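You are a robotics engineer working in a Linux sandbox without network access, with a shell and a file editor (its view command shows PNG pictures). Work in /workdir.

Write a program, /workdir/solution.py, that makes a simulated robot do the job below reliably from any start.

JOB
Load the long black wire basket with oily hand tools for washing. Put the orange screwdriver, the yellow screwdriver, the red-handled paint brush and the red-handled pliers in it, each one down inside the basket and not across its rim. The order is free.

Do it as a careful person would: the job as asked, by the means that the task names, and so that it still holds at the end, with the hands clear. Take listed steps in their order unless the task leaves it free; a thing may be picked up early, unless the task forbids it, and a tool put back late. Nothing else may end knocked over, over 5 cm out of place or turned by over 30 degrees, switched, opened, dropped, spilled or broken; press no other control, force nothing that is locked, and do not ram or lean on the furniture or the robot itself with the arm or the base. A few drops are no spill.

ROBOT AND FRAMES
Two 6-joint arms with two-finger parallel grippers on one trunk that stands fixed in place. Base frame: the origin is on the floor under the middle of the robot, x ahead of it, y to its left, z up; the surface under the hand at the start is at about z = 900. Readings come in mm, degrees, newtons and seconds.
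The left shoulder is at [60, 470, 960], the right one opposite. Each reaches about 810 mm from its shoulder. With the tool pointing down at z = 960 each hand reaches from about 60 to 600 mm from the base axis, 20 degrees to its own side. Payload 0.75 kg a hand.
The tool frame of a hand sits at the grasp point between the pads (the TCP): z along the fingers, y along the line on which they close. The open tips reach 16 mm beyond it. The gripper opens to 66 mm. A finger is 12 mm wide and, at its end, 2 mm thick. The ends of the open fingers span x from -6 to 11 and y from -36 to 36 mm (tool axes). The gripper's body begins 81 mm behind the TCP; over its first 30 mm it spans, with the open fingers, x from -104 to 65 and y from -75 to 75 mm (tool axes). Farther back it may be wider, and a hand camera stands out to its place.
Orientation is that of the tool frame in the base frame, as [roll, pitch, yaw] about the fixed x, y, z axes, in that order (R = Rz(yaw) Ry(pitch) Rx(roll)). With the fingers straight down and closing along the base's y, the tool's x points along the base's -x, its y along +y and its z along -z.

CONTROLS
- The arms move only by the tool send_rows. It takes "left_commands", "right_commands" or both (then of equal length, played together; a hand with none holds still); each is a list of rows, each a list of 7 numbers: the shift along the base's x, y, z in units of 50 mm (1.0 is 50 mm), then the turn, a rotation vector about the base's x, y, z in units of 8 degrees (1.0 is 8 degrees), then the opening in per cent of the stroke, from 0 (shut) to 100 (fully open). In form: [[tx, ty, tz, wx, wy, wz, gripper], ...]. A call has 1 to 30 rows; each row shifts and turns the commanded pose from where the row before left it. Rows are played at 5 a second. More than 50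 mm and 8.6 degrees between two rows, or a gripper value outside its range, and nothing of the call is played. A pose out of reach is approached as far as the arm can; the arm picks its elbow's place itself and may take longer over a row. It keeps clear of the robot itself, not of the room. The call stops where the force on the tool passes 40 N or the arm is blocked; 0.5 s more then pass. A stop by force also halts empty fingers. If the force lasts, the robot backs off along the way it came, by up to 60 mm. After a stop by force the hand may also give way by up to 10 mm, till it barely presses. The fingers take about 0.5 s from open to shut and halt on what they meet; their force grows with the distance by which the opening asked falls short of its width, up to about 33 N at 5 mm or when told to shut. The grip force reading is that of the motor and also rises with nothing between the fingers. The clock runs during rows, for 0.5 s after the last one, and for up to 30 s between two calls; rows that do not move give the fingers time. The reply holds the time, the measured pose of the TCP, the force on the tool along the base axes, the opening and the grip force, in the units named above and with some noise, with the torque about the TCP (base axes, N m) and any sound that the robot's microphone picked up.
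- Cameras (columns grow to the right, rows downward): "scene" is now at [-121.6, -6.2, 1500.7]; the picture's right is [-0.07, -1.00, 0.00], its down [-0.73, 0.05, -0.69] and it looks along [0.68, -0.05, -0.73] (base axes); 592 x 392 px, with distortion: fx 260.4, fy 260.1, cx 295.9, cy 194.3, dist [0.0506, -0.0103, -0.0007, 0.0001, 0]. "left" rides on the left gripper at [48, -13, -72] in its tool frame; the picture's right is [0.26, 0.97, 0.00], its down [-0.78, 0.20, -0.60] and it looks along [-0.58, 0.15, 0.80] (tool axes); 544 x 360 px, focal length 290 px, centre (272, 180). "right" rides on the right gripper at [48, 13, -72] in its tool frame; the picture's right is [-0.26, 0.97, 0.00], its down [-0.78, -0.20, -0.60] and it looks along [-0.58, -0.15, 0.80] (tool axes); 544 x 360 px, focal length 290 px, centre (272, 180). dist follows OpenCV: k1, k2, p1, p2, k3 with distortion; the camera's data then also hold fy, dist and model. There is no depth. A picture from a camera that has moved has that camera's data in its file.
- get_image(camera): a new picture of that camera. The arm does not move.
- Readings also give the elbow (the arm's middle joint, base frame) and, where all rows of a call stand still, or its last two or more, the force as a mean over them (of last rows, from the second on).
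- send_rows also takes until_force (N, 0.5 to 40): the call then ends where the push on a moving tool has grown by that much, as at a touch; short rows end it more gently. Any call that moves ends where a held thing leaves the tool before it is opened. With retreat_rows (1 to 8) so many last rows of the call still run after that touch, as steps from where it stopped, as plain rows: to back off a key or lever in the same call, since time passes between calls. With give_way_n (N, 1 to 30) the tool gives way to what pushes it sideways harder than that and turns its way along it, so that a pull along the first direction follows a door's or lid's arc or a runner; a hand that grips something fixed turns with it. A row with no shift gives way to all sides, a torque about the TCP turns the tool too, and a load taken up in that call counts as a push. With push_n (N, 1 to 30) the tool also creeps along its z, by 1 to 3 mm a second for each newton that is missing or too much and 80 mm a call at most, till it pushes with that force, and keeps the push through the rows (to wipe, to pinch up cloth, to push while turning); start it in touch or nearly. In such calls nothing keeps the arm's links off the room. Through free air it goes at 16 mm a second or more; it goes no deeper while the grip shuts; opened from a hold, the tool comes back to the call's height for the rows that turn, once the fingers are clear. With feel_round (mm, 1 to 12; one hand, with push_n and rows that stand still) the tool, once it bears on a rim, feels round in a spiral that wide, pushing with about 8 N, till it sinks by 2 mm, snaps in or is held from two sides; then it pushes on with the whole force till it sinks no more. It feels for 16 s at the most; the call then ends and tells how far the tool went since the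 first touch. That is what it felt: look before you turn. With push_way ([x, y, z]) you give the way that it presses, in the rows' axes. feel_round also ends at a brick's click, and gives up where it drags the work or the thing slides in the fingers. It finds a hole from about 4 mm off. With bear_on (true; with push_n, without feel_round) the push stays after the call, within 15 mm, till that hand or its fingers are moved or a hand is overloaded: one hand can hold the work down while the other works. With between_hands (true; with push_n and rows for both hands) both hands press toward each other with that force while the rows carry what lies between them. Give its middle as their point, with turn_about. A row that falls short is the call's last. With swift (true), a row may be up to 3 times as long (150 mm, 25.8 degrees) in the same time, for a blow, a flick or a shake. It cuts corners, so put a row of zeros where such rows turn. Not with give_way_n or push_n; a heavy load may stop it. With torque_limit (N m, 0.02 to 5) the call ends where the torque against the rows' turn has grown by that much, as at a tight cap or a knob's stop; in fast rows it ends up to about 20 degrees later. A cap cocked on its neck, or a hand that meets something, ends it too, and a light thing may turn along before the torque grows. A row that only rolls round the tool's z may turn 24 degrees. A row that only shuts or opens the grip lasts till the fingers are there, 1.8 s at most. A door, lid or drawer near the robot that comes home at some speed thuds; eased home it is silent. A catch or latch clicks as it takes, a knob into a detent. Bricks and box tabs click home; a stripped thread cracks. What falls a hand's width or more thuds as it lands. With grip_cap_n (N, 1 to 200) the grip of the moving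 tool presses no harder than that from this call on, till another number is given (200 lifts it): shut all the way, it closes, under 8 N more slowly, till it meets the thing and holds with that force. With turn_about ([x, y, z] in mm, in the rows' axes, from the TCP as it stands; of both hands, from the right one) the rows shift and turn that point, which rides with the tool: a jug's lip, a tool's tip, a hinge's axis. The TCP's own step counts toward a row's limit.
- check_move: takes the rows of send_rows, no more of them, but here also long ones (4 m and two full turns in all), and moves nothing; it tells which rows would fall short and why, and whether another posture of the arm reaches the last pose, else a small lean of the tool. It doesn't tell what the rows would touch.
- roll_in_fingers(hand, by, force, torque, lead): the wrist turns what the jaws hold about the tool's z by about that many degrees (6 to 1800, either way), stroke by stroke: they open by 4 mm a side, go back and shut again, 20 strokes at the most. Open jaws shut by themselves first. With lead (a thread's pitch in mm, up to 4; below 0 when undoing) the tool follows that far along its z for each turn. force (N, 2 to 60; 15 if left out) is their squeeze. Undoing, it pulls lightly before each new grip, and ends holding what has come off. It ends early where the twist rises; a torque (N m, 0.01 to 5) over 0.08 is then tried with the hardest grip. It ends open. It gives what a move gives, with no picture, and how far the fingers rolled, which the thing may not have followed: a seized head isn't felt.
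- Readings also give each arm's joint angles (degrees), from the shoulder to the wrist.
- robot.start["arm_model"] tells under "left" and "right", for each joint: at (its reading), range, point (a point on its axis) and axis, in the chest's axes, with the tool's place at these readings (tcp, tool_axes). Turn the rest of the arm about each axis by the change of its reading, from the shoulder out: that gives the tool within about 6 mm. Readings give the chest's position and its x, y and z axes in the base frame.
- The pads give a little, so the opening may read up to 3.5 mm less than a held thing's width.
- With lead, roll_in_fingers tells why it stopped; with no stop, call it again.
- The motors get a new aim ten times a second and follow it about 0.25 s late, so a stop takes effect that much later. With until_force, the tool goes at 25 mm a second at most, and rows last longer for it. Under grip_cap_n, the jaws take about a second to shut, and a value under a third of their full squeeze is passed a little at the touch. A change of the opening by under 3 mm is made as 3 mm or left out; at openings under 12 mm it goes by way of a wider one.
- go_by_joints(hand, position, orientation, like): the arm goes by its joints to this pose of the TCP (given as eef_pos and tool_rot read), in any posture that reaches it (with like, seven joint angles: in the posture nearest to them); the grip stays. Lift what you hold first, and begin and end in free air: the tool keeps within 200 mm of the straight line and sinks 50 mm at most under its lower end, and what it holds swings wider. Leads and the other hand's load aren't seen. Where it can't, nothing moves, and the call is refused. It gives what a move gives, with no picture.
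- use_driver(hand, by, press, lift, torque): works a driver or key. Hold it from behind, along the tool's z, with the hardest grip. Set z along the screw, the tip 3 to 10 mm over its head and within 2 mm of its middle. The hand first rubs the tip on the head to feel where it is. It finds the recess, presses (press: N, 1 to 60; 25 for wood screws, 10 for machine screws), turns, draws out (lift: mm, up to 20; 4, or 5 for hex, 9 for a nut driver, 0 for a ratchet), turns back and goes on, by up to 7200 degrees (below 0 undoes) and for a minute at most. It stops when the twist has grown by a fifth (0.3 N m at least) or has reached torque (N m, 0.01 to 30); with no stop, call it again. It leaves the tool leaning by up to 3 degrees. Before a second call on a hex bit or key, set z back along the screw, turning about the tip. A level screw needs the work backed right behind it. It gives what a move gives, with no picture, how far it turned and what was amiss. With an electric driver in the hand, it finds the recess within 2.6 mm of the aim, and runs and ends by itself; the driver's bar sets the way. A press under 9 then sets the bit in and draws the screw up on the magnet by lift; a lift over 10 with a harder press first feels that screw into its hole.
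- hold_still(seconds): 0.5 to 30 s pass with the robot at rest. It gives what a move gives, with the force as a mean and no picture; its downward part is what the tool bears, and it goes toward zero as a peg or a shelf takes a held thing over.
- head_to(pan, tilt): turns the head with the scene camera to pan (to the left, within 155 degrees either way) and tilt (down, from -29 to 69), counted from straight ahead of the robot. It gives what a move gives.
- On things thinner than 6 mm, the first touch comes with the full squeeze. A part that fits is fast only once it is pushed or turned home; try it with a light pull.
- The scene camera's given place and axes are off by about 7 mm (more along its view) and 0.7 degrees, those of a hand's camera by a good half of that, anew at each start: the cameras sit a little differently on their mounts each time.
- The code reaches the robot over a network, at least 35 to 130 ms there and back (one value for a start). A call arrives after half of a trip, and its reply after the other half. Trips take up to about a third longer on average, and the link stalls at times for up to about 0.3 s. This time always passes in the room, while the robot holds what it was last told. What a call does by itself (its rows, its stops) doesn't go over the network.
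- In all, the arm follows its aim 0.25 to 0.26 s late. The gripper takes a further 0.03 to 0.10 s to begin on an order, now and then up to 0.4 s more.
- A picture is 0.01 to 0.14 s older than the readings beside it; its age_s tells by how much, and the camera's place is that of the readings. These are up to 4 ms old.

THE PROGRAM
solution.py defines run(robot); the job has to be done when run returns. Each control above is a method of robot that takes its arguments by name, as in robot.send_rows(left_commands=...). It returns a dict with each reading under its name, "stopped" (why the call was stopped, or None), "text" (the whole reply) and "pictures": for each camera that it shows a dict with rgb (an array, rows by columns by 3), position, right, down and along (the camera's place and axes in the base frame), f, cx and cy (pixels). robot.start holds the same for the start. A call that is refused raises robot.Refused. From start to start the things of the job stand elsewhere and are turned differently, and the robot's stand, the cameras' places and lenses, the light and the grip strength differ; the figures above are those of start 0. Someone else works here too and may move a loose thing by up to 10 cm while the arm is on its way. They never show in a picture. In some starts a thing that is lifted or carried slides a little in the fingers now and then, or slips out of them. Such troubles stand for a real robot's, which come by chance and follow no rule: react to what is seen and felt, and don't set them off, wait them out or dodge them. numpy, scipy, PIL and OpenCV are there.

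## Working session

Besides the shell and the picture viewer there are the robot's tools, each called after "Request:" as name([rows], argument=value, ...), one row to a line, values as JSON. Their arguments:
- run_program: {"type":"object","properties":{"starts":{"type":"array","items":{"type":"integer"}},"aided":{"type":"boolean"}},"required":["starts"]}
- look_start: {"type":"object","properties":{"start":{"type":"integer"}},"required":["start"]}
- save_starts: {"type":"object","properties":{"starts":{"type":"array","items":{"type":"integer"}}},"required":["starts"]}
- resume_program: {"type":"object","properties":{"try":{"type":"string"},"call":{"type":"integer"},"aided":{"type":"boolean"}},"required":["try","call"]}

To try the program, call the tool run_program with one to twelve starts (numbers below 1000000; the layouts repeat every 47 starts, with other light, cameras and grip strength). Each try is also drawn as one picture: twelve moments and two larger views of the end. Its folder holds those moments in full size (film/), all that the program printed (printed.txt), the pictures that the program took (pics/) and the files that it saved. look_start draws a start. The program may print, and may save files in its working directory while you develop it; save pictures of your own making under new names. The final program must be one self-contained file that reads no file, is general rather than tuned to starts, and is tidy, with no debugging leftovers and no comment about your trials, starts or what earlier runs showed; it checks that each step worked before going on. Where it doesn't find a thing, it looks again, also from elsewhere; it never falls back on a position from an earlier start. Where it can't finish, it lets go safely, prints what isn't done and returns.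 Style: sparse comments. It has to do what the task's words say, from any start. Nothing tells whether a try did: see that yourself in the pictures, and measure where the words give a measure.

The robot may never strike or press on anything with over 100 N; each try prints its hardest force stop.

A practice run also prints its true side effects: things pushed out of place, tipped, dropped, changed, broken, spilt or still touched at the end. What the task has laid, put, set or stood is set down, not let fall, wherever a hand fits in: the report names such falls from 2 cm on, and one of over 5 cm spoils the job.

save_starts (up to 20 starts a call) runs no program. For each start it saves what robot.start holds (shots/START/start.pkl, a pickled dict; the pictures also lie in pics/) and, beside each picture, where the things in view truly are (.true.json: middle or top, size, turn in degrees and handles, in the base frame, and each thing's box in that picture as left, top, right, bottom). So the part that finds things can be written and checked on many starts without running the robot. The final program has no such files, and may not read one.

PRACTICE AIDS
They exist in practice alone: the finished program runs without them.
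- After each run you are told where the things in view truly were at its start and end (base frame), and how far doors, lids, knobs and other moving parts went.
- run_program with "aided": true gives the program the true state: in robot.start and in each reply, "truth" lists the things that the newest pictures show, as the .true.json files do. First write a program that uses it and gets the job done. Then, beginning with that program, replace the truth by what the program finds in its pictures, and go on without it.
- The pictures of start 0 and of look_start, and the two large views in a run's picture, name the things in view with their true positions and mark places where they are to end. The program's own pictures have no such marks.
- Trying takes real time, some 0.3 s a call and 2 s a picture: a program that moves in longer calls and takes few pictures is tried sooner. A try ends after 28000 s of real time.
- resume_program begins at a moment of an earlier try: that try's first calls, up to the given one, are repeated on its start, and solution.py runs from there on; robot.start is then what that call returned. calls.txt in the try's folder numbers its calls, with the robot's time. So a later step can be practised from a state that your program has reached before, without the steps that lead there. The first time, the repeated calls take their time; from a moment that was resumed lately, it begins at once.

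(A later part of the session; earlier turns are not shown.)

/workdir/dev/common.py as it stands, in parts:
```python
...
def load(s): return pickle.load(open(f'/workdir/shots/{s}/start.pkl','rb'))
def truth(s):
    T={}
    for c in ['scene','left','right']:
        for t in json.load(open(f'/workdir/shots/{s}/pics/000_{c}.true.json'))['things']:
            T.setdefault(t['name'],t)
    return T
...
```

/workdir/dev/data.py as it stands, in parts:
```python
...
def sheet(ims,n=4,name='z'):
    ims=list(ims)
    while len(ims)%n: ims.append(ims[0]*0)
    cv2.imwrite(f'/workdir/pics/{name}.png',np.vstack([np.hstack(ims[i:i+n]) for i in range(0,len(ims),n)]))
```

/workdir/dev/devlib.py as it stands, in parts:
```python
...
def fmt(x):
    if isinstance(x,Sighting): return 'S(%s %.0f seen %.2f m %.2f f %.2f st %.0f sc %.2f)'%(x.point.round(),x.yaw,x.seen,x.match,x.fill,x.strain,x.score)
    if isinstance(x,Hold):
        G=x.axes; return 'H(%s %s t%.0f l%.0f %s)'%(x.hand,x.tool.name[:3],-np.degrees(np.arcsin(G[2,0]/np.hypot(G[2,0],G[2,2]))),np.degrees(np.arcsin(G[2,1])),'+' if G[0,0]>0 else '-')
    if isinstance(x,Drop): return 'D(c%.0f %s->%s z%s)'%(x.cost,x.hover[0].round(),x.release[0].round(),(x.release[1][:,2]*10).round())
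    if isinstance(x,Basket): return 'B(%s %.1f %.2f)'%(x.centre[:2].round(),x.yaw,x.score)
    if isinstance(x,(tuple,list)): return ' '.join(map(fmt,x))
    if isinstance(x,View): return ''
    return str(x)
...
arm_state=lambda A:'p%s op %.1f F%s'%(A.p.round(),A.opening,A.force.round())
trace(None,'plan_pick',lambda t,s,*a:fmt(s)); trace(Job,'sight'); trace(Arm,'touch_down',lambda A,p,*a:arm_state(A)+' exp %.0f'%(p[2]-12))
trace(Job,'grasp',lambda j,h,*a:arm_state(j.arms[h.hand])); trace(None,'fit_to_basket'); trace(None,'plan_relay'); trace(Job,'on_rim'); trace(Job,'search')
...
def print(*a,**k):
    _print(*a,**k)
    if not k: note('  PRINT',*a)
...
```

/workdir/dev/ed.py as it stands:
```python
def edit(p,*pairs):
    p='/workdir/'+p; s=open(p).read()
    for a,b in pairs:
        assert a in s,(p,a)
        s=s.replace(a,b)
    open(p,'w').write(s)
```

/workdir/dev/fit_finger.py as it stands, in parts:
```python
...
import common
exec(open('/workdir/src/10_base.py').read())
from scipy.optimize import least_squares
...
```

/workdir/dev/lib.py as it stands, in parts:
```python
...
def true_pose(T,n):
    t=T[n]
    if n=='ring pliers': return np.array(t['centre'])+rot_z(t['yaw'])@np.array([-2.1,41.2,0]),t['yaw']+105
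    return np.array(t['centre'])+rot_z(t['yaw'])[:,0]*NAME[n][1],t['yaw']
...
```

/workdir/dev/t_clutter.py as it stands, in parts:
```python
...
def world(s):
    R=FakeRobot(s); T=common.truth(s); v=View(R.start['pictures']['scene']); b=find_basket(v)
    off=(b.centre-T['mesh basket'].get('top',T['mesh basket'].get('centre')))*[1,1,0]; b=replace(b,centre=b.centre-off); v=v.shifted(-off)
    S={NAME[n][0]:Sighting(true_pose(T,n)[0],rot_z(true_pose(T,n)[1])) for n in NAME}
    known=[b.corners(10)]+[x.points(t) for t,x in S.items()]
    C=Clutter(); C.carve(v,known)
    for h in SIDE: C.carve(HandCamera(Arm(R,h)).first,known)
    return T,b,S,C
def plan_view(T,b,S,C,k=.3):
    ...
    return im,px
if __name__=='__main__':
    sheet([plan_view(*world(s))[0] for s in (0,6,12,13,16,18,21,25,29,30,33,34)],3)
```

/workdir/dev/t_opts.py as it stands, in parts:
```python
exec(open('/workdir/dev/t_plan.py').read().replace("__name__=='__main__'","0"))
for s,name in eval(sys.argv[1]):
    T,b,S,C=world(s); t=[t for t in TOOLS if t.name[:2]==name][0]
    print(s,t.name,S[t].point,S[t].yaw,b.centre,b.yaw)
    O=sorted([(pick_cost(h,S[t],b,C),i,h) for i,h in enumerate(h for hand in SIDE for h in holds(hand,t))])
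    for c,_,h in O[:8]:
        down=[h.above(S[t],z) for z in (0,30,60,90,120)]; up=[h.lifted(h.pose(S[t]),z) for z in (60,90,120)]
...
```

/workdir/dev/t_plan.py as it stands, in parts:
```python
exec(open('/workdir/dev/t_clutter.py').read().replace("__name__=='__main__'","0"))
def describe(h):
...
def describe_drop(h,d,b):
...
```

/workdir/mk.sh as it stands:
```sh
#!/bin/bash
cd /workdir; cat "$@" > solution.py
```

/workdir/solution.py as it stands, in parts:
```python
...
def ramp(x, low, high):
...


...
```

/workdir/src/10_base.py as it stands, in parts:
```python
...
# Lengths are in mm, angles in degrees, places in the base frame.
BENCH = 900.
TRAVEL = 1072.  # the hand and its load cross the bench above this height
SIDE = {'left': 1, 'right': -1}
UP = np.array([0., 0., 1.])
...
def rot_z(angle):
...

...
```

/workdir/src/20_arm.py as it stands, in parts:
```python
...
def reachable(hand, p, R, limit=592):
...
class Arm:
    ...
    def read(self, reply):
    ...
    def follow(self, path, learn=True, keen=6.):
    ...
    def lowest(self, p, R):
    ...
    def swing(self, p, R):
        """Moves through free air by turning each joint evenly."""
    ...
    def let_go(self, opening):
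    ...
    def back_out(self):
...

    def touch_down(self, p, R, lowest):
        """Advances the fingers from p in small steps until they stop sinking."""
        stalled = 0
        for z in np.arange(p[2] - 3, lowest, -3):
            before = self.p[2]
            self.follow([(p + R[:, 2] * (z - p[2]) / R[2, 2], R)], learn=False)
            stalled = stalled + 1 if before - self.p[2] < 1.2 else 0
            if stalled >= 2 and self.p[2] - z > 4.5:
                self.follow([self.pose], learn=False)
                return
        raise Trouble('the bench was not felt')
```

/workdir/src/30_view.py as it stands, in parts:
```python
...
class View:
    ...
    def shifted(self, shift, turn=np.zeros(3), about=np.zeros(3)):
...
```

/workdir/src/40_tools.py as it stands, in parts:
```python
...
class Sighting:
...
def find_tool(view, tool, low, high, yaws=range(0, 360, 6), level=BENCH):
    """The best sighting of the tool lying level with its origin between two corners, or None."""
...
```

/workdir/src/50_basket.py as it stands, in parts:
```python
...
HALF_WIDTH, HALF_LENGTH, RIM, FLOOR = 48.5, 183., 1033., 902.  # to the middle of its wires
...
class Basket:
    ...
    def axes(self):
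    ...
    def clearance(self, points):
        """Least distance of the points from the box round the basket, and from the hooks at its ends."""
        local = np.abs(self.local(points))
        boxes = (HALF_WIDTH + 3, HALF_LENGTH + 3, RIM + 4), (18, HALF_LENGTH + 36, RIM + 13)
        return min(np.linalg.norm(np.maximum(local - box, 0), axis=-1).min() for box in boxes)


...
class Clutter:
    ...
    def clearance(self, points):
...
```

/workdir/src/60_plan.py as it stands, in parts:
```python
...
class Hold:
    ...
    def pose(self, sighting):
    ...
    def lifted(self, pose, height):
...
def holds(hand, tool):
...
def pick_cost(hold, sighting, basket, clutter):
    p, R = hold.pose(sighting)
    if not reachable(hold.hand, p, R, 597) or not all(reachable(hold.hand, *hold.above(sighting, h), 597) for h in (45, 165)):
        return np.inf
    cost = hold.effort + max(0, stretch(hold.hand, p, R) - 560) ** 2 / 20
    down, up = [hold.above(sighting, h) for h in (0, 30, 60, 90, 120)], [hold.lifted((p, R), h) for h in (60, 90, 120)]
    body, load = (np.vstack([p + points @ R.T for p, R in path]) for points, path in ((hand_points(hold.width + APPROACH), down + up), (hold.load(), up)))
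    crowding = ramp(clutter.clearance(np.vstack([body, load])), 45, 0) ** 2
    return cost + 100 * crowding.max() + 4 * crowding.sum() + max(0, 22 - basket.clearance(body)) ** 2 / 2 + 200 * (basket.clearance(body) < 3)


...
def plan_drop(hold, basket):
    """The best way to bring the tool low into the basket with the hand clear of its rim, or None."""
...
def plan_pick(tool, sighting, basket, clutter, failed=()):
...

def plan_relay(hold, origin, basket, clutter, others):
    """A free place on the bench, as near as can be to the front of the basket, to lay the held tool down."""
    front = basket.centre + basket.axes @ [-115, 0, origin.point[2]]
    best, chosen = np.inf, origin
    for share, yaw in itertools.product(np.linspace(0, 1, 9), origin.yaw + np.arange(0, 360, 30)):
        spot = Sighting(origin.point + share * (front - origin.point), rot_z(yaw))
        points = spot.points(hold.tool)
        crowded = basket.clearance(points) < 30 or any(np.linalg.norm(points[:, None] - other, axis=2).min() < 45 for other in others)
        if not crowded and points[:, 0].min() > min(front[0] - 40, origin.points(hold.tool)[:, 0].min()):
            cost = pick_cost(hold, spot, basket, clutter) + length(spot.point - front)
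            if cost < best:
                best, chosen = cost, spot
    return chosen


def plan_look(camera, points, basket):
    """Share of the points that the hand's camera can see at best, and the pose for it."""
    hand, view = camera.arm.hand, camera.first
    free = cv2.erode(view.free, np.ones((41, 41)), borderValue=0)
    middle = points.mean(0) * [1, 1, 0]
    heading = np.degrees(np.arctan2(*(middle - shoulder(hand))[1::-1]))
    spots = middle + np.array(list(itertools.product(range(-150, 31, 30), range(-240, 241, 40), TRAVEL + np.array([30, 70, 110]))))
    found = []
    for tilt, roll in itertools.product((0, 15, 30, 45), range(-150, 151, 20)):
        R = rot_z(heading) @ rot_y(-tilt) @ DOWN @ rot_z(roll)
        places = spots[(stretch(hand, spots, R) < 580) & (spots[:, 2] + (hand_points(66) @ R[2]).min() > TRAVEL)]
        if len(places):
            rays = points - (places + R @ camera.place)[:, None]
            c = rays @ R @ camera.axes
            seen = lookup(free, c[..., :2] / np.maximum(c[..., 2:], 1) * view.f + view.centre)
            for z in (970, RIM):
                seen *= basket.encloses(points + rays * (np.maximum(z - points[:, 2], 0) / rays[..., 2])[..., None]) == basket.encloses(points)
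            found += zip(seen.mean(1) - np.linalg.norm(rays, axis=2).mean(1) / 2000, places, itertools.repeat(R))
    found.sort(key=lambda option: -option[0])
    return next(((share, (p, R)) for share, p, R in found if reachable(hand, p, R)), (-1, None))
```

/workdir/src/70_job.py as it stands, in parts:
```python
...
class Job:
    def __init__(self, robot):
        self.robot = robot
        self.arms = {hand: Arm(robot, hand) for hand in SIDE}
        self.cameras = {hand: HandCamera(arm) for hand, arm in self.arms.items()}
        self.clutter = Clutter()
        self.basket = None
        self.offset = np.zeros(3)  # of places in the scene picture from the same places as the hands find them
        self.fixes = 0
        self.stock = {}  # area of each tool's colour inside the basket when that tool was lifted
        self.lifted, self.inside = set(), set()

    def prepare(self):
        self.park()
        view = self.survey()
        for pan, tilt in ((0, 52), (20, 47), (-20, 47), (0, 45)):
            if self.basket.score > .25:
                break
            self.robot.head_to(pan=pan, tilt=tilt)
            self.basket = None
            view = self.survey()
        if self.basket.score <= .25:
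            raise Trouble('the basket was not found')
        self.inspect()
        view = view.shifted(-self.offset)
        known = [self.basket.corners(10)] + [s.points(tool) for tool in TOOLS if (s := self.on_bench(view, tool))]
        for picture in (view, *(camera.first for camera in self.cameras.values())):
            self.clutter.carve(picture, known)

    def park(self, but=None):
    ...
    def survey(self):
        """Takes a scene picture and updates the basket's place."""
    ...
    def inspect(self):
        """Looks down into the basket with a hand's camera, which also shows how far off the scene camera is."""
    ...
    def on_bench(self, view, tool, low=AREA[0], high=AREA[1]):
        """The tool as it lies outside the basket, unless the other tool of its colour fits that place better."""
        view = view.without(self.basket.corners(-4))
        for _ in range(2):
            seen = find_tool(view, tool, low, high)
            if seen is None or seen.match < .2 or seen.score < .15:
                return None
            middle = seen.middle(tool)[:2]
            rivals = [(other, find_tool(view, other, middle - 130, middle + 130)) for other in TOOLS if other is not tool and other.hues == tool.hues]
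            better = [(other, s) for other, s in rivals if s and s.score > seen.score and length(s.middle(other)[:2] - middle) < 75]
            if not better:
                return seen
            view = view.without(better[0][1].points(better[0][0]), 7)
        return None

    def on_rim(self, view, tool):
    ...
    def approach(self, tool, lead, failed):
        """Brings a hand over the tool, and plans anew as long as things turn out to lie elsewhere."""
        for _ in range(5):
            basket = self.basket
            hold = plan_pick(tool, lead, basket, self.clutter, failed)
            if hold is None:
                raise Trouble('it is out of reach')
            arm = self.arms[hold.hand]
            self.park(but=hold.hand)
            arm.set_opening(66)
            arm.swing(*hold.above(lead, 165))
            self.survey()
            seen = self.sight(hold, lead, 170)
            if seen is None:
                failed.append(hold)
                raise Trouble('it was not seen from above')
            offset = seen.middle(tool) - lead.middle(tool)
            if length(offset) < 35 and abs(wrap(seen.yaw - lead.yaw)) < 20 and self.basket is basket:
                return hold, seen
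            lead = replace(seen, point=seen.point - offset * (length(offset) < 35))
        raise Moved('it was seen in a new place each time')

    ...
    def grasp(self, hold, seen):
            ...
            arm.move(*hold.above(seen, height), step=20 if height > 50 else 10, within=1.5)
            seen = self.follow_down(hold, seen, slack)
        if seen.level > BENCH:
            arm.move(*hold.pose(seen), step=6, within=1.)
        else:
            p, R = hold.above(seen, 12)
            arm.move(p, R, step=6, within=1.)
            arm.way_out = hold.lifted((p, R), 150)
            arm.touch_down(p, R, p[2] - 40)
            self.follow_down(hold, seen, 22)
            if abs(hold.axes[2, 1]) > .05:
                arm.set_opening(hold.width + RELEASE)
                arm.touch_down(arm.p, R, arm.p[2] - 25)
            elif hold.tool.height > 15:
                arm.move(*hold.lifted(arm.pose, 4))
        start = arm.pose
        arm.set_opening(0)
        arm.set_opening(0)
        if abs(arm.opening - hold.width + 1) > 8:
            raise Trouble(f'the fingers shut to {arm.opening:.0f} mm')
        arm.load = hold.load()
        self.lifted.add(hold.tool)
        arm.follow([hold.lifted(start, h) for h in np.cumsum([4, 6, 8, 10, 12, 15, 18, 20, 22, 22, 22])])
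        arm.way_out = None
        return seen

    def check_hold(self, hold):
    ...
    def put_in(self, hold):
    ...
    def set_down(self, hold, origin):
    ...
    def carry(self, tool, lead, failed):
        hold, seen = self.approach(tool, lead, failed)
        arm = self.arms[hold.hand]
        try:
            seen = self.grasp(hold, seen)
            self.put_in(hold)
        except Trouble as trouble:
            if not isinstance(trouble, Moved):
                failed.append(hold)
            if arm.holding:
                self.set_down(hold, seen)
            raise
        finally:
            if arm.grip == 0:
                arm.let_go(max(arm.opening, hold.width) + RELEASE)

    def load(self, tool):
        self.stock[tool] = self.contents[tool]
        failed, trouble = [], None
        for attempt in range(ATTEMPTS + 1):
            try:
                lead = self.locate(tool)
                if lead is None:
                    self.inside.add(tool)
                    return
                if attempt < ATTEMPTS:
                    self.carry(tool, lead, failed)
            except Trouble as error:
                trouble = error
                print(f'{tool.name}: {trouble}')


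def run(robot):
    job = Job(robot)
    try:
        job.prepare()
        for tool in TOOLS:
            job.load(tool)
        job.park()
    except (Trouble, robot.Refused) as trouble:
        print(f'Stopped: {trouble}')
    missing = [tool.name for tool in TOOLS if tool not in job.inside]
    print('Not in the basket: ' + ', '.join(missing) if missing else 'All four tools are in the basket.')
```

```bash
cd /workdir && python3 - <<'E'
import sys,glob,json; sys.path.insert(0,'/workdir/dev')
import common
print(open('dev/common.py').read())
for s in range(36):
    T=common.truth(s); print(s,[k for k in T if k not in('orange screwdriver','yellow screwdriver','paint brush','ring pliers','shift solenoid','pliers handle','clutch drum','valve body')],T.get('hex key',{}).get('centre'))
print(json.load(open(glob.glob('shots/6/pics/*scene*.true.json')[0])))
E
```

```text
import cv2,numpy as np,pickle,json
def load(s): return pickle.load(open(f'/workdir/shots/{s}/start.pkl','rb'))
def truth(s):
    T={}
    for c in ['scene','left','right']:
        for t in json.load(open(f'/workdir/shots/{s}/pics/000_{c}.true.json'))['things']:
            T.setdefault(t['name'],t)
    return T
def KD(p):
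    K=np.array([[p['f'],0,p['cx']],[0,p.get('fy',p['f']),p['cy']],[0,0,1.]])
    return K,np.array(p.get('dist',np.zeros(5)),float)
def Rof(p): return np.array([p['right'],p['down'],p['along']],float)
def ray(p,uv):
    K,D=KD(p); uv=np.asarray(uv,float).reshape(-1,1,2)
    n=cv2.undistortPoints(uv,K,D).reshape(-1,2)
    return np.c_[n,np.ones(len(n))]@Rof(p)
def onz(p,uv,z):
    r=ray(p,uv); o=np.array(p['position'])
    return o+r*((z-o[2])/r[:,2])[:,None]
def proj(p,X):
    K,D=KD(p); X=(np.asarray(X,float).reshape(-1,3)-np.array(p['position']))@Rof(p).T
    return cv2.projectPoints(X,np.zeros(3),np.zeros(3),K,D)[0].reshape(-1,2)

0 ['mesh basket', 'hex key', 'funnel', 'spacer sleeve'] [404.0, -434.0, 902.0]
1 ['mesh basket', 'hex key'] [454.0, -484.0, 902.0]
2 ['mesh basket', 'funnel'] None
3 ['mesh basket', 'hex key', 'funnel'] [404.0, -434.0, 902.0]
4 ['mesh basket', 'hex key', 'funnel'] [404.0, -384.0, 902.0]
5 ['hex key', 'spacer sleeve', 'pump hub bush', 'valve body bolt'] [404.0, -484.0, 902.0]
6 ['hex key'] [454.0, -434.0, 902.0]
7 ['mesh basket', 'hex key', 'funnel'] [404.0, -434.0, 902.0]
8 ['mesh basket', 'hex key', 'funnel'] [454.0, -384.0, 902.0]
9 ['hex key', 'mesh basket', 'pump hub bush', 'pump hub', 'funnel'] [404.0, -484.0, 902.0]
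10 ['mesh basket', 'hex key', 'funnel'] [454.0, -384.0, 902.0]
11 ['mesh basket', 'hex key', 'funnel', 'spacer sleeve'] [404.0, -434.0, 902.0]
12 ['hex key', 'funnel'] [404.0, -384.0, 902.0]
13 ['mesh basket', 'hex key'] [454.0, -434.0, 902.0]
14 ['mesh basket', 'hex key'] [454.0, -434.0, 902.0]
15 ['mesh basket', 'hex key', 'funnel'] [454.0, -384.0, 902.0]
16 ['mesh basket', 'hex key', 'funnel', 'spacer sleeve'] [404.0, -434.0, 902.0]
17 ['mesh basket', 'hex key', 'funnel'] [404.0, -434.0, 902.0]
18 ['mesh basket'] None
19 ['mesh basket', 'hex key'] [454.0, -484.0, 902.0]
20 ['mesh basket', 'hex key', 'pump hub bush', 'pump hub'] [404.0, -484.0, 902.0]
21 ['hex key', 'funnel', 'spacer sleeve'] [404.0, -434.0, 902.0]
22 ['mesh basket', 'hex key', 'funnel', 'spacer sleeve'] [404.0, -434.0, 902.0]
23 ['mesh basket', 'hex key', 'pump hub bush', 'pump hub', 'funnel'] [404.0, -484.0, 902.0]
24 ['mesh basket', 'hex key', 'funnel'] [454.0, -384.0, 902.0]
25 ['mesh basket', 'hex key'] [454.0, -434.0, 902.0]
26 ['hex key', 'mesh basket', 'funnel'] [404.0, -434.0, 902.0]
27 ['mesh basket', 'hex key'] [454.0, -434.0, 902.0]
28 ['mesh basket', 'hex key'] [454.0, -484.0, 902.0]
29 ['hex key', 'funnel'] [404.0, -384.0, 902.0]
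30 ['mesh basket', 'hex key', 'funnel'] [404.0, -434.0, 902.0]
31 ['hex key', 'mesh basket'] [454.0, -434.0, 902.0]
32 ['mesh basket', 'hex key', 'funnel'] [404.0, -434.0, 902.0]
33 ['mesh basket', 'hex key', 'funnel'] [404.0, -434.0, 902.0]
34 ['mesh basket', 'pump hub bush', 'pump hub', 'funnel'] None
35 ['mesh basket', 'hex key', 'funnel'] [404.0, -434.0, 902.0]
{'time_s': 0.0, 'things': [{'name': 'orange screwdriver', 'centre': [319.0, -34.0, 920.0], 'size': [256.0, 31.0, 35.0], 'yaw': 99.0, 'tilt': 3, 'foot_top_z': [896.0, 944.0], 'box': [248, 262, 350, 289]}, {'name': 'yellow screwdriver', 'centre': [414.0, -249.0, 913.0], 'size': [209.0, 20.0, 23.0], 'yaw': 93.0, 'tilt': 2, 'foot_top_z': [898.0, 929.0], 'box': [337, 239, 411, 251]}, {'name': 'paint brush', 'centre': [477.0, 294.0, 908.0], 'size': [220.0, 51.0, 17.0], 'yaw': 97.0, 'tilt': 0, 'foot_top_z': [900.0, 917.0], 'handles': [[485.0, 230.0, 908.0]], 'box': [140, 232, 224, 254]}, {'name': 'ring pliers', 'centre': [605.0, -465.0, 906.0], 'size': [47.0, 222.0, 15.0], 'yaw': -3.0, 'tilt': 0, 'foot_top_z': [899.0, 914.0], 'box': [390, 196, 455, 206]}, {'name': 'hex key', 'centre': [454.0, -434.0, 902.0], 'size': [34.0, 20.0, 4.0], 'yaw': -175.0, 'tilt': 0, 'foot_top_z': [900.0, 904.0], 'box': [431, 230, 438, 239]}, {'name': 'shift solenoid', 'centre': [522.0, -660.0, 1011.0], 'size': [51.0, 24.0, 31.0], 'yaw': -158.0, 'tilt': 0, 'foot_top_z': [996.0, 1027.0]}, {'name': 'shift solenoid', 'centre': [546.0, -720.0, 1011.0], 'size': [51.0, 24.0, 31.0], 'yaw': -158.0, 'tilt': 0, 'foot_top_z': [996.0, 1027.0], 'box': [526, 177, 533, 183]}, {'name': 'clutch drum', 'centre': [471.0, -759.0, 940.0], 'size': [196.0, 196.0, 80.0], 'yaw': -90.0, 'tilt': 0, 'foot_top_z': [900.0, 980.0], 'box': [500, 204, 602, 251]}, {'name':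 'valve body', 'centre': [504.0, -775.0, 1010.0], 'size': [218.0, 258.0, 59.0], 'yaw': -158.0, 'tilt': 0, 'foot_top_z': [980.0, 1039.0], 'box': [489, 169, 602, 235]}, {'name': 'shift solenoid', 'centre': [556.0, -751.0, 1011.0], 'size': [51.0, 24.0, 31.0], 'yaw': -158.0, 'tilt': 0, 'foot_top_z': [996.0, 1027.0], 'box': [527, 174, 540, 183]}, {'name': 'pliers handle', 'centre': [652.0, -481.0, 906.0], 'moves': 'turns', 'axis': [0.0, 0.0, -1.0], 'pivot': [605.0, -424.0, 904.0], 'now': -0.0, 'shut_open': [0.0, 24.0], 'box': [390, 185, 436, 206]}, {'name': 'shift solenoid', 'centre': [568.0, -782.0, 1011.0], 'size': [51.0, 24.0, 31.0], 'yaw': -158.0, 'tilt': 0, 'foot_top_z': [996.0, 1027.0], 'box': [530, 170, 547, 180]}]}
```

```bash
cd /workdir && python3 - <<'E'
import sys; sys.path.insert(0,'/workdir/dev')
from ed import edit
edit('dev/t_clutter.py',("    off=(b.centre-T['mesh basket'].get('top',T['mesh basket'].get('centre')))*[1,1,0]; b=replace(b,centre=b.centre-off); v=v.shifted(-off)\n",
"""    if 'mesh basket' in T: off=(b.centre-T['mesh basket']['top'])*[1,1,0]
    else:
        tp=true_pose(T,'orange screwdriver')[0]; off=(find_tool(v,ORANGE,tp[:2]-50,tp[:2]+50).point-tp)*[1,1,0]
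    b=replace(b,centre=b.centre-off); v=v.shifted(-off)
"""))
E
python3 dev/t_opts.py '[(25,"or"),(6,"ye"),(0,"pa"),(6,"pa")]'
```

```text
25 orange screwdriver [360. -19. 920.] -90.0 [453.  33.   0.] 2.25
   r t 11 l-30 + pc 78 eff  71 s480 bask 19 clut 263 c184 z1040 com1031 low 960 pit-40 rol-50 m20 s574
   l t -0 l 30 - pc 78 eff  70 s546 bask 18 clut 262 c154 z1034 com1026 low 922 pit 40 rol-40 m20 s575
   r t -0 l-30 + pc 78 eff  70 s515 bask 18 clut 262 c190 z1045 com1038 low 967 pit-40 rol-40 m28 s564
   r t-11 l-30 + pc 79 eff  71 s552 bask 18 clut 262 c191 z1029 com1020 low 974 pit-20 rol-40 m20 s581
   l t 11 l 30 - pc 79 eff  71 s509 bask 18 clut 262 c167 z1047 com1036 low 933 pit 40 rol-60 m20 s570
   r t-22 l 30 - pc 82 eff  76 s441 bask 19 clut 263 c186 z1052 com1046 low 943 pit 40 rol-20 m20 s560
   r t 22 l-30 + pc 82 eff  76 s445 bask 19 clut 263 c191 z1059 com1049 low 946 pit 40 rol-20 m20 s568
   l t 11 l-30 + pc 94 eff  71 s578 bask 19 clut 263 c156 z1026 com1017 low 947 pit-40 rol-20 m20 s573
6 yellow screwdriver [ 415.9 -285.4  913. ] 93.0 [498.  -76.5   0. ] 0.45
   r t-33 l  7 + pc 63 eff  42 s368 bask 16 clut 50 c141 z1011 com1001 low 954 pit 20 rol-10 m20 s556
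   r t 33 l  0 - pc 79 eff  46 s391 bask 14 clut 81 c145 z1017 com1008 low 941 pit 30 rol-20 m20 s572
   r t-33 l 15 + pc 92 eff  83 s346 bask 18 clut 55 c136 z1011 com 997 low 951 pit 20 rol  0 m20 s563
   r t 33 l -7 - pc 94 eff  75 s369 bask 16 clut 79 c141 z1025 com1013 low 927 pit 40 rol-20 m20 s572
   r t 22 l-15 - pc 96 eff  76 s356 bask 16 clut 121 c150 z1026 com1013 low 945 pit 30 rol-10 m20 s554
   r t-33 l  0 + pc113 eff  13 s389 bask 8 clut 57 c144 z1017 com1008 low 941 pit 30 rol-20 m20 s571
   r t-22 l 15 + pc115 eff  76 s355 bask 13 clut 99 c149 z1014 com1000 low 954 pit 20 rol  0 m20 s575
   r t 33 l-15 - pc125 eff 116 s347 bask 18 clut 77 c136 z1021 com1006 low 939 pit 30 rol-10 m20 s560
0 paint brush [426.6 236.  908. ] 91.0 [445. -80.   0.] -1.05
   l t-33 l  0 - pc203 eff  13 s402 bask 87 clut 0 c209 z1045 com1030 low 988 pit 20 rol-10 m20 s577
   l t-33 l -2 - pc216 eff  42 s395 bask 87 clut 0 c206 z1047 com1031 low 989 pit 20 rol-10 m20 s572
   l t 33 l  0 + pc219 eff  46 s404 bask 66 clut 0 c200 z1053 com1029 low 973 pit 30 rol  0 m20 s576
   l t 44 l  0 + pc226 eff  90 s388 bask 88 clut 0 c232 z1039 com1043 low 999 pit-20 rol-40 m20 s578
   l t 33 l  2 + pc229 eff  75 s397 bask 67 clut 0 c197 z1055 com1030 low 974 pit 30 rol  0 m20 s571
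   l t-33 l -5 - pc240 eff  83 s388 bask 88 clut 0 c209 z1051 com1034 low 993 pit 20 rol-10 m20 s567
   l t 22 l  2 + pc242 eff  34 s416 bask 38 clut 0 c178 z1054 com1025 low 953 pit 40 rol -0 m20 s573
   l t 22 l  0 + pc245 eff   6 s423 bask 38 clut 0 c186 z1054 com1025 low 953 pit 40 rol  0 m20 s579
6 paint brush [481.3 259.3 908. ] 97.0 [498.  -76.5   0. ] 0.45
   l t 44 l  0 + pc168 eff  90 s422 bask 107 clut 10 c289 z1057 com1068 low1007 pit-30 rol-60 m32 s584
   l t-33 l  0 - pc173 eff  13 s436 bask 106 clut 0 c233 z1062 com1047 low 998 pit 20 rol-30 m20 s574
   l t 33 l  0 + pc191 eff  46 s438 bask 85 clut 0 c242 z1068 com1049 low1001 pit 20 rol-30 m20 s578
   l t 44 l  2 + pc193 eff 118 s415 bask 108 clut 10 c284 z1056 com1066 low1005 pit-30 rol-60 m20 s583
   l t-33 l -2 - pc193 eff  42 s429 bask 107 clut 0 c238 z1056 com1040 low 995 pit 20 rol-20 m22 s584
   l t 44 l -2 + pc197 eff 118 s428 bask 108 clut 10 NONE
   l t 33 l  5 + pc205 eff 116 s424 bask 87 clut 10 c256 z1070 com1050 low1005 pit 20 rol-20 m22 s585
   l t-33 l  2 - pc206 eff  42 s443 bask 106 clut 0 c232 z1060 com1044 low 995 pit 20 rol-30 m20 s578
```

```bash
cd /workdir && python3 - <<'E'
import sys,re; sys.path.insert(0,'/workdir/dev'); from ed import edit
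s=open('src/60_plan.py').read()
a=s.index('def plan_relay'); b=s.index('def plan_look')
s=s[:a]+'''def plan_relay(hold, origin, basket, clutter, others):
    """A free place on the bench for the held tool, from which it can be taken well into the basket."""
    tool = hold.tool

    def awkwardness(spot):
        points = spot.points(tool)
        local = basket.local(points)
        hidden = (local[:, 0] > 0) & (np.abs(local[:, 1]) < HALF_LENGTH + 90)
        gaps = [basket.clearance(points) + 15] + [np.linalg.norm(points[:, None] - other, axis=2).min() for other in others]
        return 150 * hidden.mean() + 12 * max(0, 45 - min(gaps)) + 12 * max(0, BENCH_EDGE - points[:, 0].min())

    def shifted(far, way, turn):
        return Sighting(origin.point + far * rot_z(way)[:, 0], rot_z(origin.yaw + turn))

    ranges, turns, shares = (range(0, 401, 50), range(0, 360, 30), [1]) if hold.firm else ((40, 75, 110), (-30, 0, 30), (.35, .7, 1))
    options = []
    for far, way, turn in itertools.product(ranges, range(0, 360, 20), turns):
        path = [shifted(far * share, way, turn * share) for share in shares]
        if (far or not way) and reachable(hold.hand, *hold.pose(path[-1])):
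            options.append((.15 * far + sum(map(awkwardness, path)), path))
    takers = [(taker, drop.cost) for hand in SIDE for taker in holds(hand, tool) if taker.effort < 7 and (drop := plan_drop(taker, basket))]
    best, chosen = np.inf, origin
    for cost, path in sorted(options, key=lambda option: option[0]):
        if takers and cost + min(drop for _, drop in takers) < best:
            cost += min(pick_cost(taker, path[-1], basket, clutter) + drop for taker, drop in takers)
            if cost < best:
                cost += .5 * max(pick_cost(hold, spot, basket, clutter) for spot in path)
                best, chosen = min((best, chosen), (cost, path[-1]), key=lambda option: option[0])
    return chosen


'''+s[b:]
open('src/60_plan.py','w').write(s)
edit('src/10_base.py',("BENCH = 900.\n","BENCH = 900.\nBENCH_EDGE = 290.  # nothing is laid down nearer to the robot than this\n"))
E
cat > dev/t_relay.py <<'E'
exec(open('/workdir/dev/t_plan.py').read().replace("__name__=='__main__'","0"))
ims=[]
for s,name,move in eval(sys.argv[1]):
    T,b,S,C=world(s); t=[t for t in TOOLS if t.name[:2]==name][0]
    if move: S[t]=Sighting(np.r_[b.centre[:2]+move[:2],BENCH+t.height],rot_z(move[2]))
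    h=plan_pick(t,S[t],b,C); im,px=plan_view(T,b,S,C,.45)
    if h is None: print(s,name,'no pick'); continue
    t0=time.time(); r=plan_relay(h,S[t],b,C,[x.points(o) for o,x in S.items() if TOOLS.index(o)>TOOLS.index(t)]); dt=time.time()-t0
    h2=plan_pick(t,r,b,C)
    print(s,name,describe(h),'pc%.0f'%pick_cost(h,S[t],b,C),S[t].point,round(S[t].yaw),'->',r.point,round(r.yaw),'%.1fs'%dt,'then',describe(h2),'pc%.0f'%pick_cost(h2,r,b,C),describe_drop(h2,plan_drop(h2,b),b))
    cv2.polylines(im,[cv2.convexHull(px(r.points(t)))],True,(0,255,255)); ims.append(im)
sheet(ims,2)
E
python3 dev/t_relay.py '[(28,"pa",0),(12,"pl",(290,-350,178)),(0,"pa",(-80,0,90)),(0,"ye",(-75,-50,90)),(3,"pl",(0,-280,0)),(3,"pl",(140,-100,90)),(5,"pa",(0,250,0)),(7,"or",(85,0,90))]'
```

```text
28 pa l t-33 l  0 + pc13 [383.9 206.  908. ] 53 -> [357.9  58.3 908. ] 23 2.6s then r t-22 l  0 + pc6 c100 z1008 com 981 low 925 pit 30 rol  0 m20 s565
12 pl r t-33 l  8 - WEAK pc396 [ 745.  -378.4  907. ] 178 -> [ 641.6 -416.1  907. ] 178 1.4s then r t-33 l  0 - pc18 c210 z1070 com1061 low 953 pit-40 rol-60 m16 s554
0 pa r t-33 l  0 + pc455 [365. -80. 909.] 90 -> [ 425.8 -424.7  909. ] 30 2.7s then r t-22 l  0 + pc10 c115 z1004 com 983 low 944 pit 20 rol -0 m20 s562
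0 ye r t-33 l  0 + pc455 [ 370. -130.  912.] 90 -> [293.4 -65.7 912. ] 90 2.5s then r t-33 l  0 + pc13 c117 z1004 com 996 low 928 pit 30 rol -0 m33 s565Traceback (most recent call last):
  File "/workdir/dev/t_relay.py", line 4, in <module>
    T,b,S,C=world(s); t=[t for t in TOOLS if t.name[:2]==name][0]
            ~~~~~^^^
  File "<string>", line 5, in world
KeyError: 'top'
```

View /workdir/pics/z.png

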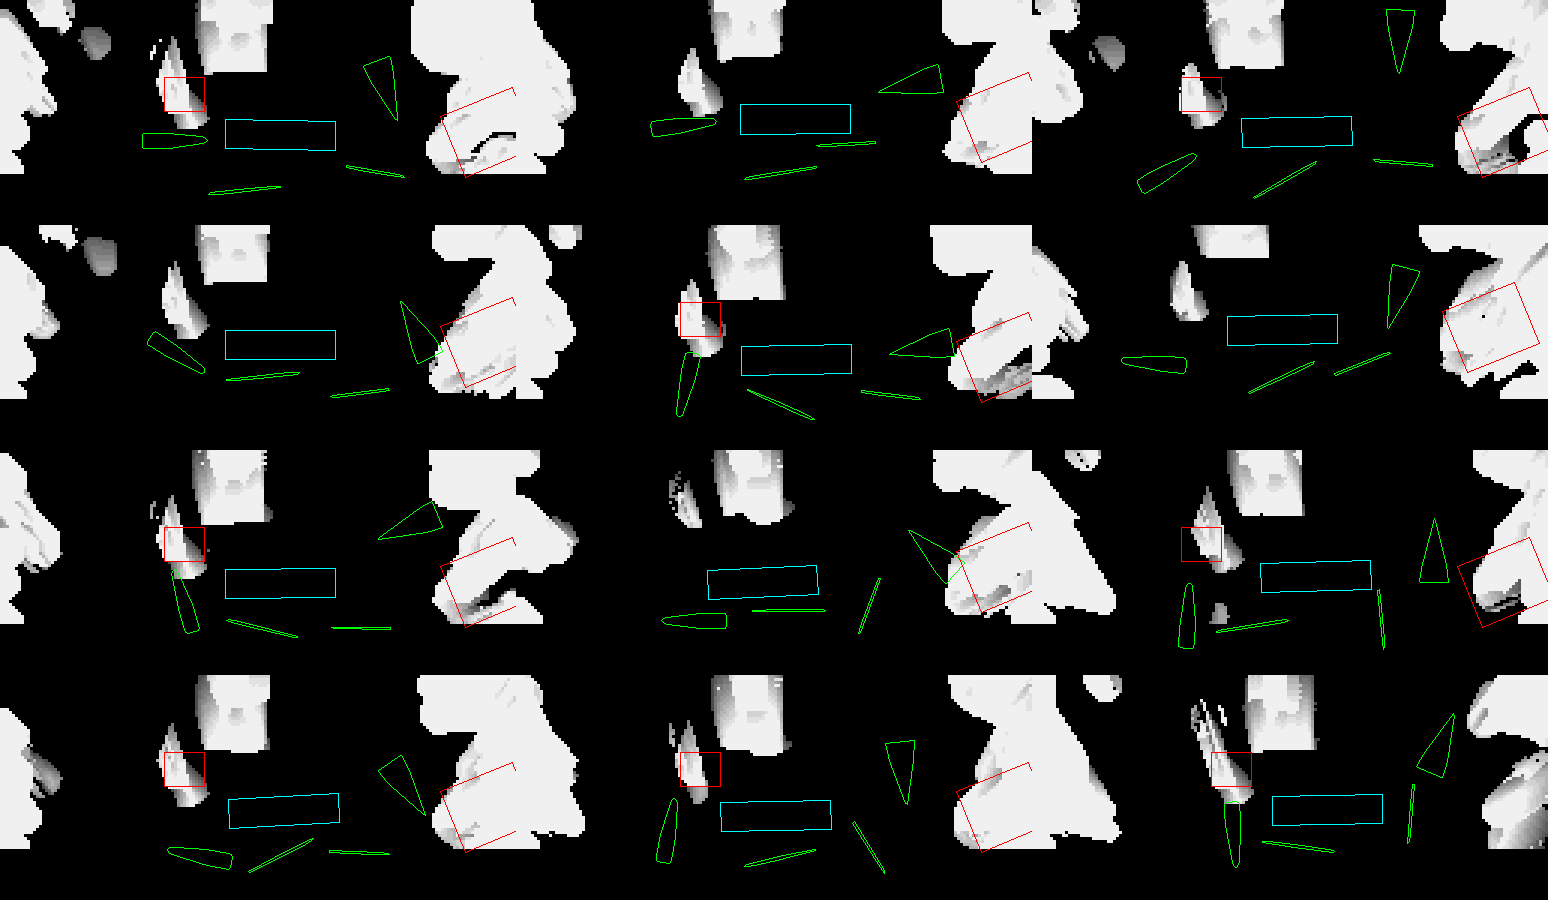

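```bash
cd /workdir && python3 - <<'E'
import sys,re; sys.path.insert(0,'/workdir/dev'); from ed import edit
edit('dev/t_clutter.py',("if 'mesh basket' in T:","if 'top' in T.get('mesh basket',{}):"),("if __name__=='__main__':","if sys.argv[0].endswith('t_clutter.py'):"))
edit('src/50_basket.py',("""        \"\"\"Least distance of the points from the box round the basket, and from the hooks at its ends.\"\"\"
        local = np.abs(self.local(points))
        boxes = (HALF_WIDTH + 3, HALF_LENGTH + 3, RIM + 4), (18, HALF_LENGTH + 36, RIM + 13)
        return min(np.linalg.norm(np.maximum(local - box, 0), axis=-1).min() for box in boxes)
""","""        \"\"\"Least distance of the points from the box round the basket and from the hooks at its ends; below 0 inside.\"\"\"
        boxes = np.array([[HALF_WIDTH + 3, HALF_LENGTH + 3, RIM + 4], [18, HALF_LENGTH + 36, RIM + 13]])
        beyond = np.abs(self.local(points))[:, None] - boxes
        return (np.linalg.norm(np.maximum(beyond, 0), axis=-1) + np.minimum(beyond.max(-1), 0)).min()
"""))
edit('src/60_plan.py',("    return cost + 100 * crowding.max() + 4 * crowding.sum() + max(0, 22 - basket.clearance(body)) ** 2 / 2 + 200 * (basket.clearance(body) < 3)",
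"    gap = basket.clearance(body)\n    return cost + 100 * crowding.max() + 4 * crowding.sum() + max(0, 22 - gap) ** 2 / 2 + 40 * max(0, 8 - gap)"))
E
python3 dev/t_relay.py '[(28,"pa",0),(12,"pl",(290,-350,178)),(0,"pa",(-80,0,90)),(0,"ye",(-75,-50,90)),(3,"pl",(0,-280,0)),(3,"pl",(140,-100,90)),(5,"pa",(0,250,0)),(7,"or",(85,0,90))]'
```

```text
28 pa l t-33 l  0 + pc13 [383.9 206.  908. ] 53 -> [357.9  58.3 908. ] 23 2.5s then r t-22 l  0 + pc6 c100 z1008 com 981 low 925 pit 30 rol  0 m20 s565
12 pl r t-33 l  8 - WEAK pc396 [ 745.  -378.4  907. ] 178 -> [ 641.6 -416.1  907. ] 178 1.0s then r t-33 l  0 - pc18 c210 z1070 com1061 low 953 pit-40 rol-60 m16 s554
0 pa r t -0 l-28 - WEAK pc465 [365. -80. 909.] 90 -> [307.5 -31.8 909. ] 90 2.4s then r t-22 l  2 + pc65 c116 z1006 com 983 low 945 pit 20 rol  0 m20 s557
0 ye r t -0 l-28 - WEAK pc882 [ 370. -130.  912.] 90 -> [ 295. -130.  912.] 90 2.2s then r t-33 l  0 + pc14 c117 z1004 com 996 low 928 pit 30 rol -0 m33 s565
3 pl r t-33 l  0 + pc13 [ 435.  -387.5  907. ] 0 -> [ 435.  -387.5  907. ] 0 2.3s then r t-33 l  0 + pc13 c115 z1041 com 992 low 925 pit 40 rol-60 m16 s541
3 pl r t-22 l  8 + pc109 [ 575.  -207.5  907. ] 90 -> [ 383.4 -368.2  907. ] 120 2.5s then r t-22 l  0 + pc6 c140 z1053 com1006 low 938 pit 40 rol-60 m16 s527
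5 pa l t 22 l-28 - WEAK pc748 [433.6 227.  909. ] 0 -> [378.6 322.2 909. ] 30 2.6s then l t-33 l  0 + pc13 c144 z1044 com1012 low 931 pit 40 rol 40 m20 s571
7 or r t 44 l 30 - pc1365 [ 513. -118.  917.] 90 -> [ 443.5 -511.9  917. ] -60 2.6s then r t-33 l  0 + pc42 c121 z1004 com1003 low 923 pit 30 rol -0 m27 s560
```

View /workdir/pics/z.png

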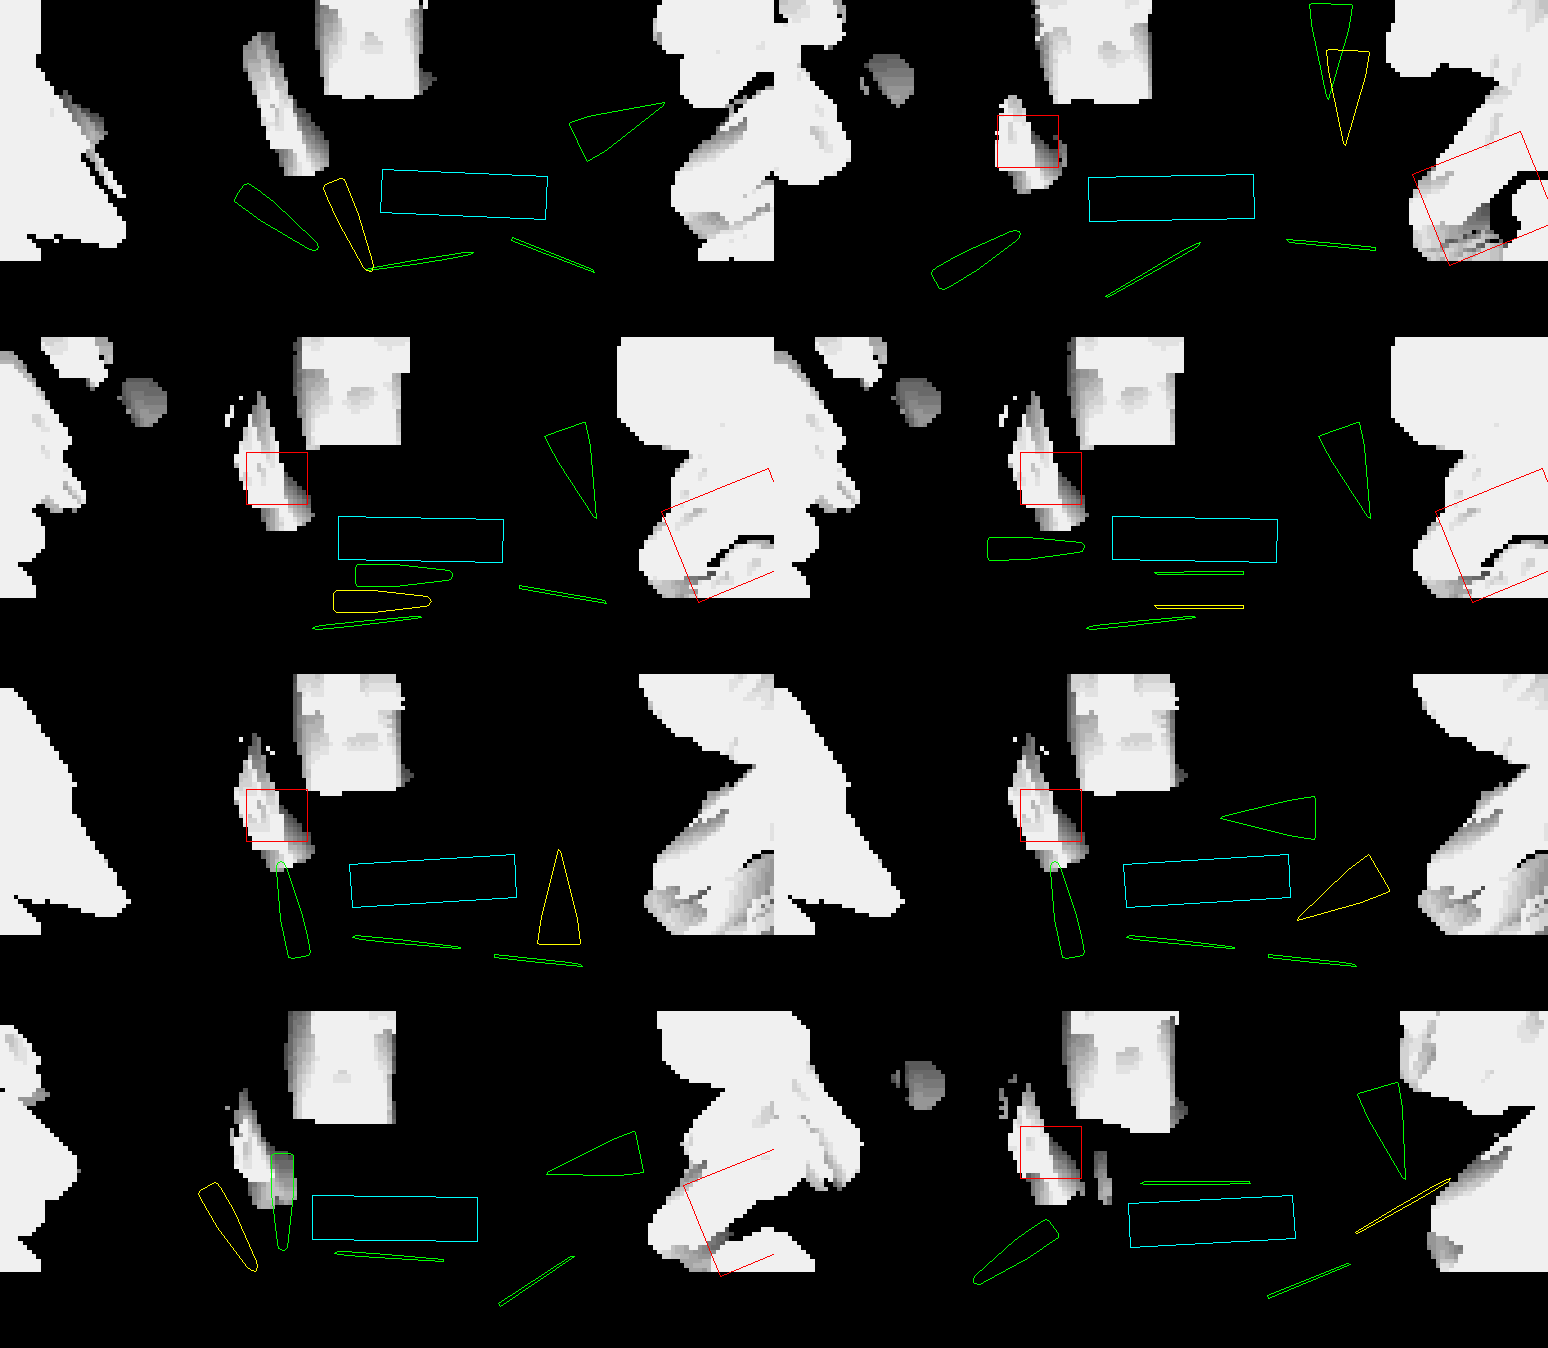

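```bash
cd /workdir && python3 - <<'E'
import sys,re; sys.path.insert(0,'/workdir/dev'); from ed import edit
edit('src/20_arm.py',('''    def touch_down(self, p, R, lowest):
        """Advances the fingers from p in small steps until they stop sinking."""
        stalled = 0
        for z in np.arange(p[2] - 3, lowest, -3):
''','''    def touch_down(self, p, R, expected):
        """Advances the fingers from p in small steps until they stop sinking; above the expected height it may be friction."""
        stalled = 0
        for z in np.arange(p[2] - 3, expected - 28, -3):
'''),("            if stalled >= 2 and self.p[2] - z > 4.5:","            if stalled >= 2 and self.p[2] - z > 4.5 + 6.5 * ramp(self.p[2] - expected, 3, 7):"))
edit('src/70_job.py',
("            arm.touch_down(p, R, p[2] - 40)\n","            arm.touch_down(p, R, p[2] - 12)\n"),
("                arm.touch_down(arm.p, R, arm.p[2] - 25)\n","                arm.touch_down(arm.p, R, arm.p[2] - 6 * abs(hold.axes[2, 1]))\n"),
("""        arm.follow([hold.lifted(start, h) for h in np.cumsum([4, 6, 8, 10, 12, 15, 18, 20, 22, 22, 22])])
        arm.way_out = None
        return seen
""","""        arm.follow([hold.lifted(start, h) for h in np.cumsum([4, 6, 8] + [10, 12, 15, 18, 20, 22, 22, 22] * hold.firm)])
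        arm.way_out = None
        return seen
"""),
("""        arm = self.arms[hold.hand]
        arm.back_out()
        view = self.survey()
        others = [s.points(tool) for tool in TOOLS if tool not in self.inside | {hold.tool} and (s := self.on_bench(view, tool))]
        origin = replace(origin, point=np.r_[origin.point[:2], BENCH + hold.tool.height])
        p, R = hold.pose(plan_relay(hold, origin, self.basket, self.clutter, others))
        p, R = hold.lifted((p, R), BENCH + 22 - arm.lowest(p, R))
        arm.swing(*hold.lifted((p, R), 150))
        arm.way_out = arm.pose
        arm.move(p, R, step=15, within=2.)
        arm.touch_down(p, R, p[2] - 50)
        arm.let_go(hold.width + APPROACH)
""","""        \"\"\"Lays the held tool where it is easier to take; with a weak hold it stays just over the bench on the way.\"\"\"
        arm = self.arms[hold.hand]
        arm.back_out()
        others = [s.points(tool) for tool in TOOLS if tool not in self.inside | {hold.tool} and (s := self.on_bench(self.scene, tool))]
        origin = replace(origin, point=np.r_[origin.point[:2], BENCH + hold.tool.height])
        p, R = hold.pose(plan_relay(hold, origin, self.basket, self.clutter, others))
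        p, R = hold.lifted((p, R), BENCH + 20 - arm.lowest(p, R))
        above = hold.lifted((p, R), 150)
        if hold.firm:
            arm.swing(*above)
        arm.way_out = above
        arm.move(p, R, step=12, within=2.)
        arm.touch_down(p, R, p[2] - 20)
        arm.let_go(hold.width + APPROACH)
"""),
("""        self.park()
        lead = self.on_bench(self.survey(), tool)
""","""        self.park()
        self.scene = self.survey()
        lead = self.on_bench(self.scene, tool)
"""),
("""        self.basket = None
        self.offset""","""        self.basket = self.scene = self.contents = None
        self.offset"""),
("""        try:
            seen = self.grasp(hold, seen)
            self.put_in(hold)
        except Trouble as trouble:
            if not isinstance(trouble, Moved):
                failed.append(hold)
            if arm.holding:
""","""        try:
            seen = self.grasp(hold, seen)
            if hold.firm:
                self.put_in(hold)
            else:
                self.set_down(hold, seen)
        except Trouble as trouble:
            if not isinstance(trouble, Moved):
                failed.append(hold)
            if arm.holding and hold.firm:
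"""),
("""                trouble = error
                print(f'{tool.name}: {trouble}')
""","""                print(f'{tool.name}: {error}')

    def review(self):
        \"\"\"Strikes off any tool that is seen outside the basket or across its rim after all.\"\"\"
        above = self.inspect()
        self.park()
        scene = self.survey()
        for tool in TOOLS:
            seen = self.on_bench(scene, tool)
            if (seen and seen.match > .6 and seen.fill > .3) or self.on_rim(above, tool):
                self.inside.discard(tool)
"""),
("        failed, trouble = [], None\n","        failed = []\n"),
("""        for tool in TOOLS:
            job.load(tool)
        job.park()
""","""        for _ in range(2):
            left = [tool for tool in TOOLS if tool not in job.inside]
            for tool in left:
                job.load(tool)
            if left:
                job.review()
"""))
edit('dev/devlib.py',("'+' if G[0,0]>0 else '-')","('+' if G[0,0]>0 else '-')+('' if x.firm else ' WEAK'))"),("' exp %.0f'%(p[2]-12))","' exp %.0f'%a[1])"))
E
./mk.sh src/*.py dev/devlib.py; python3 -c "import ast;ast.parse(open('solution.py').read())"
```

```text
(no output)
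```

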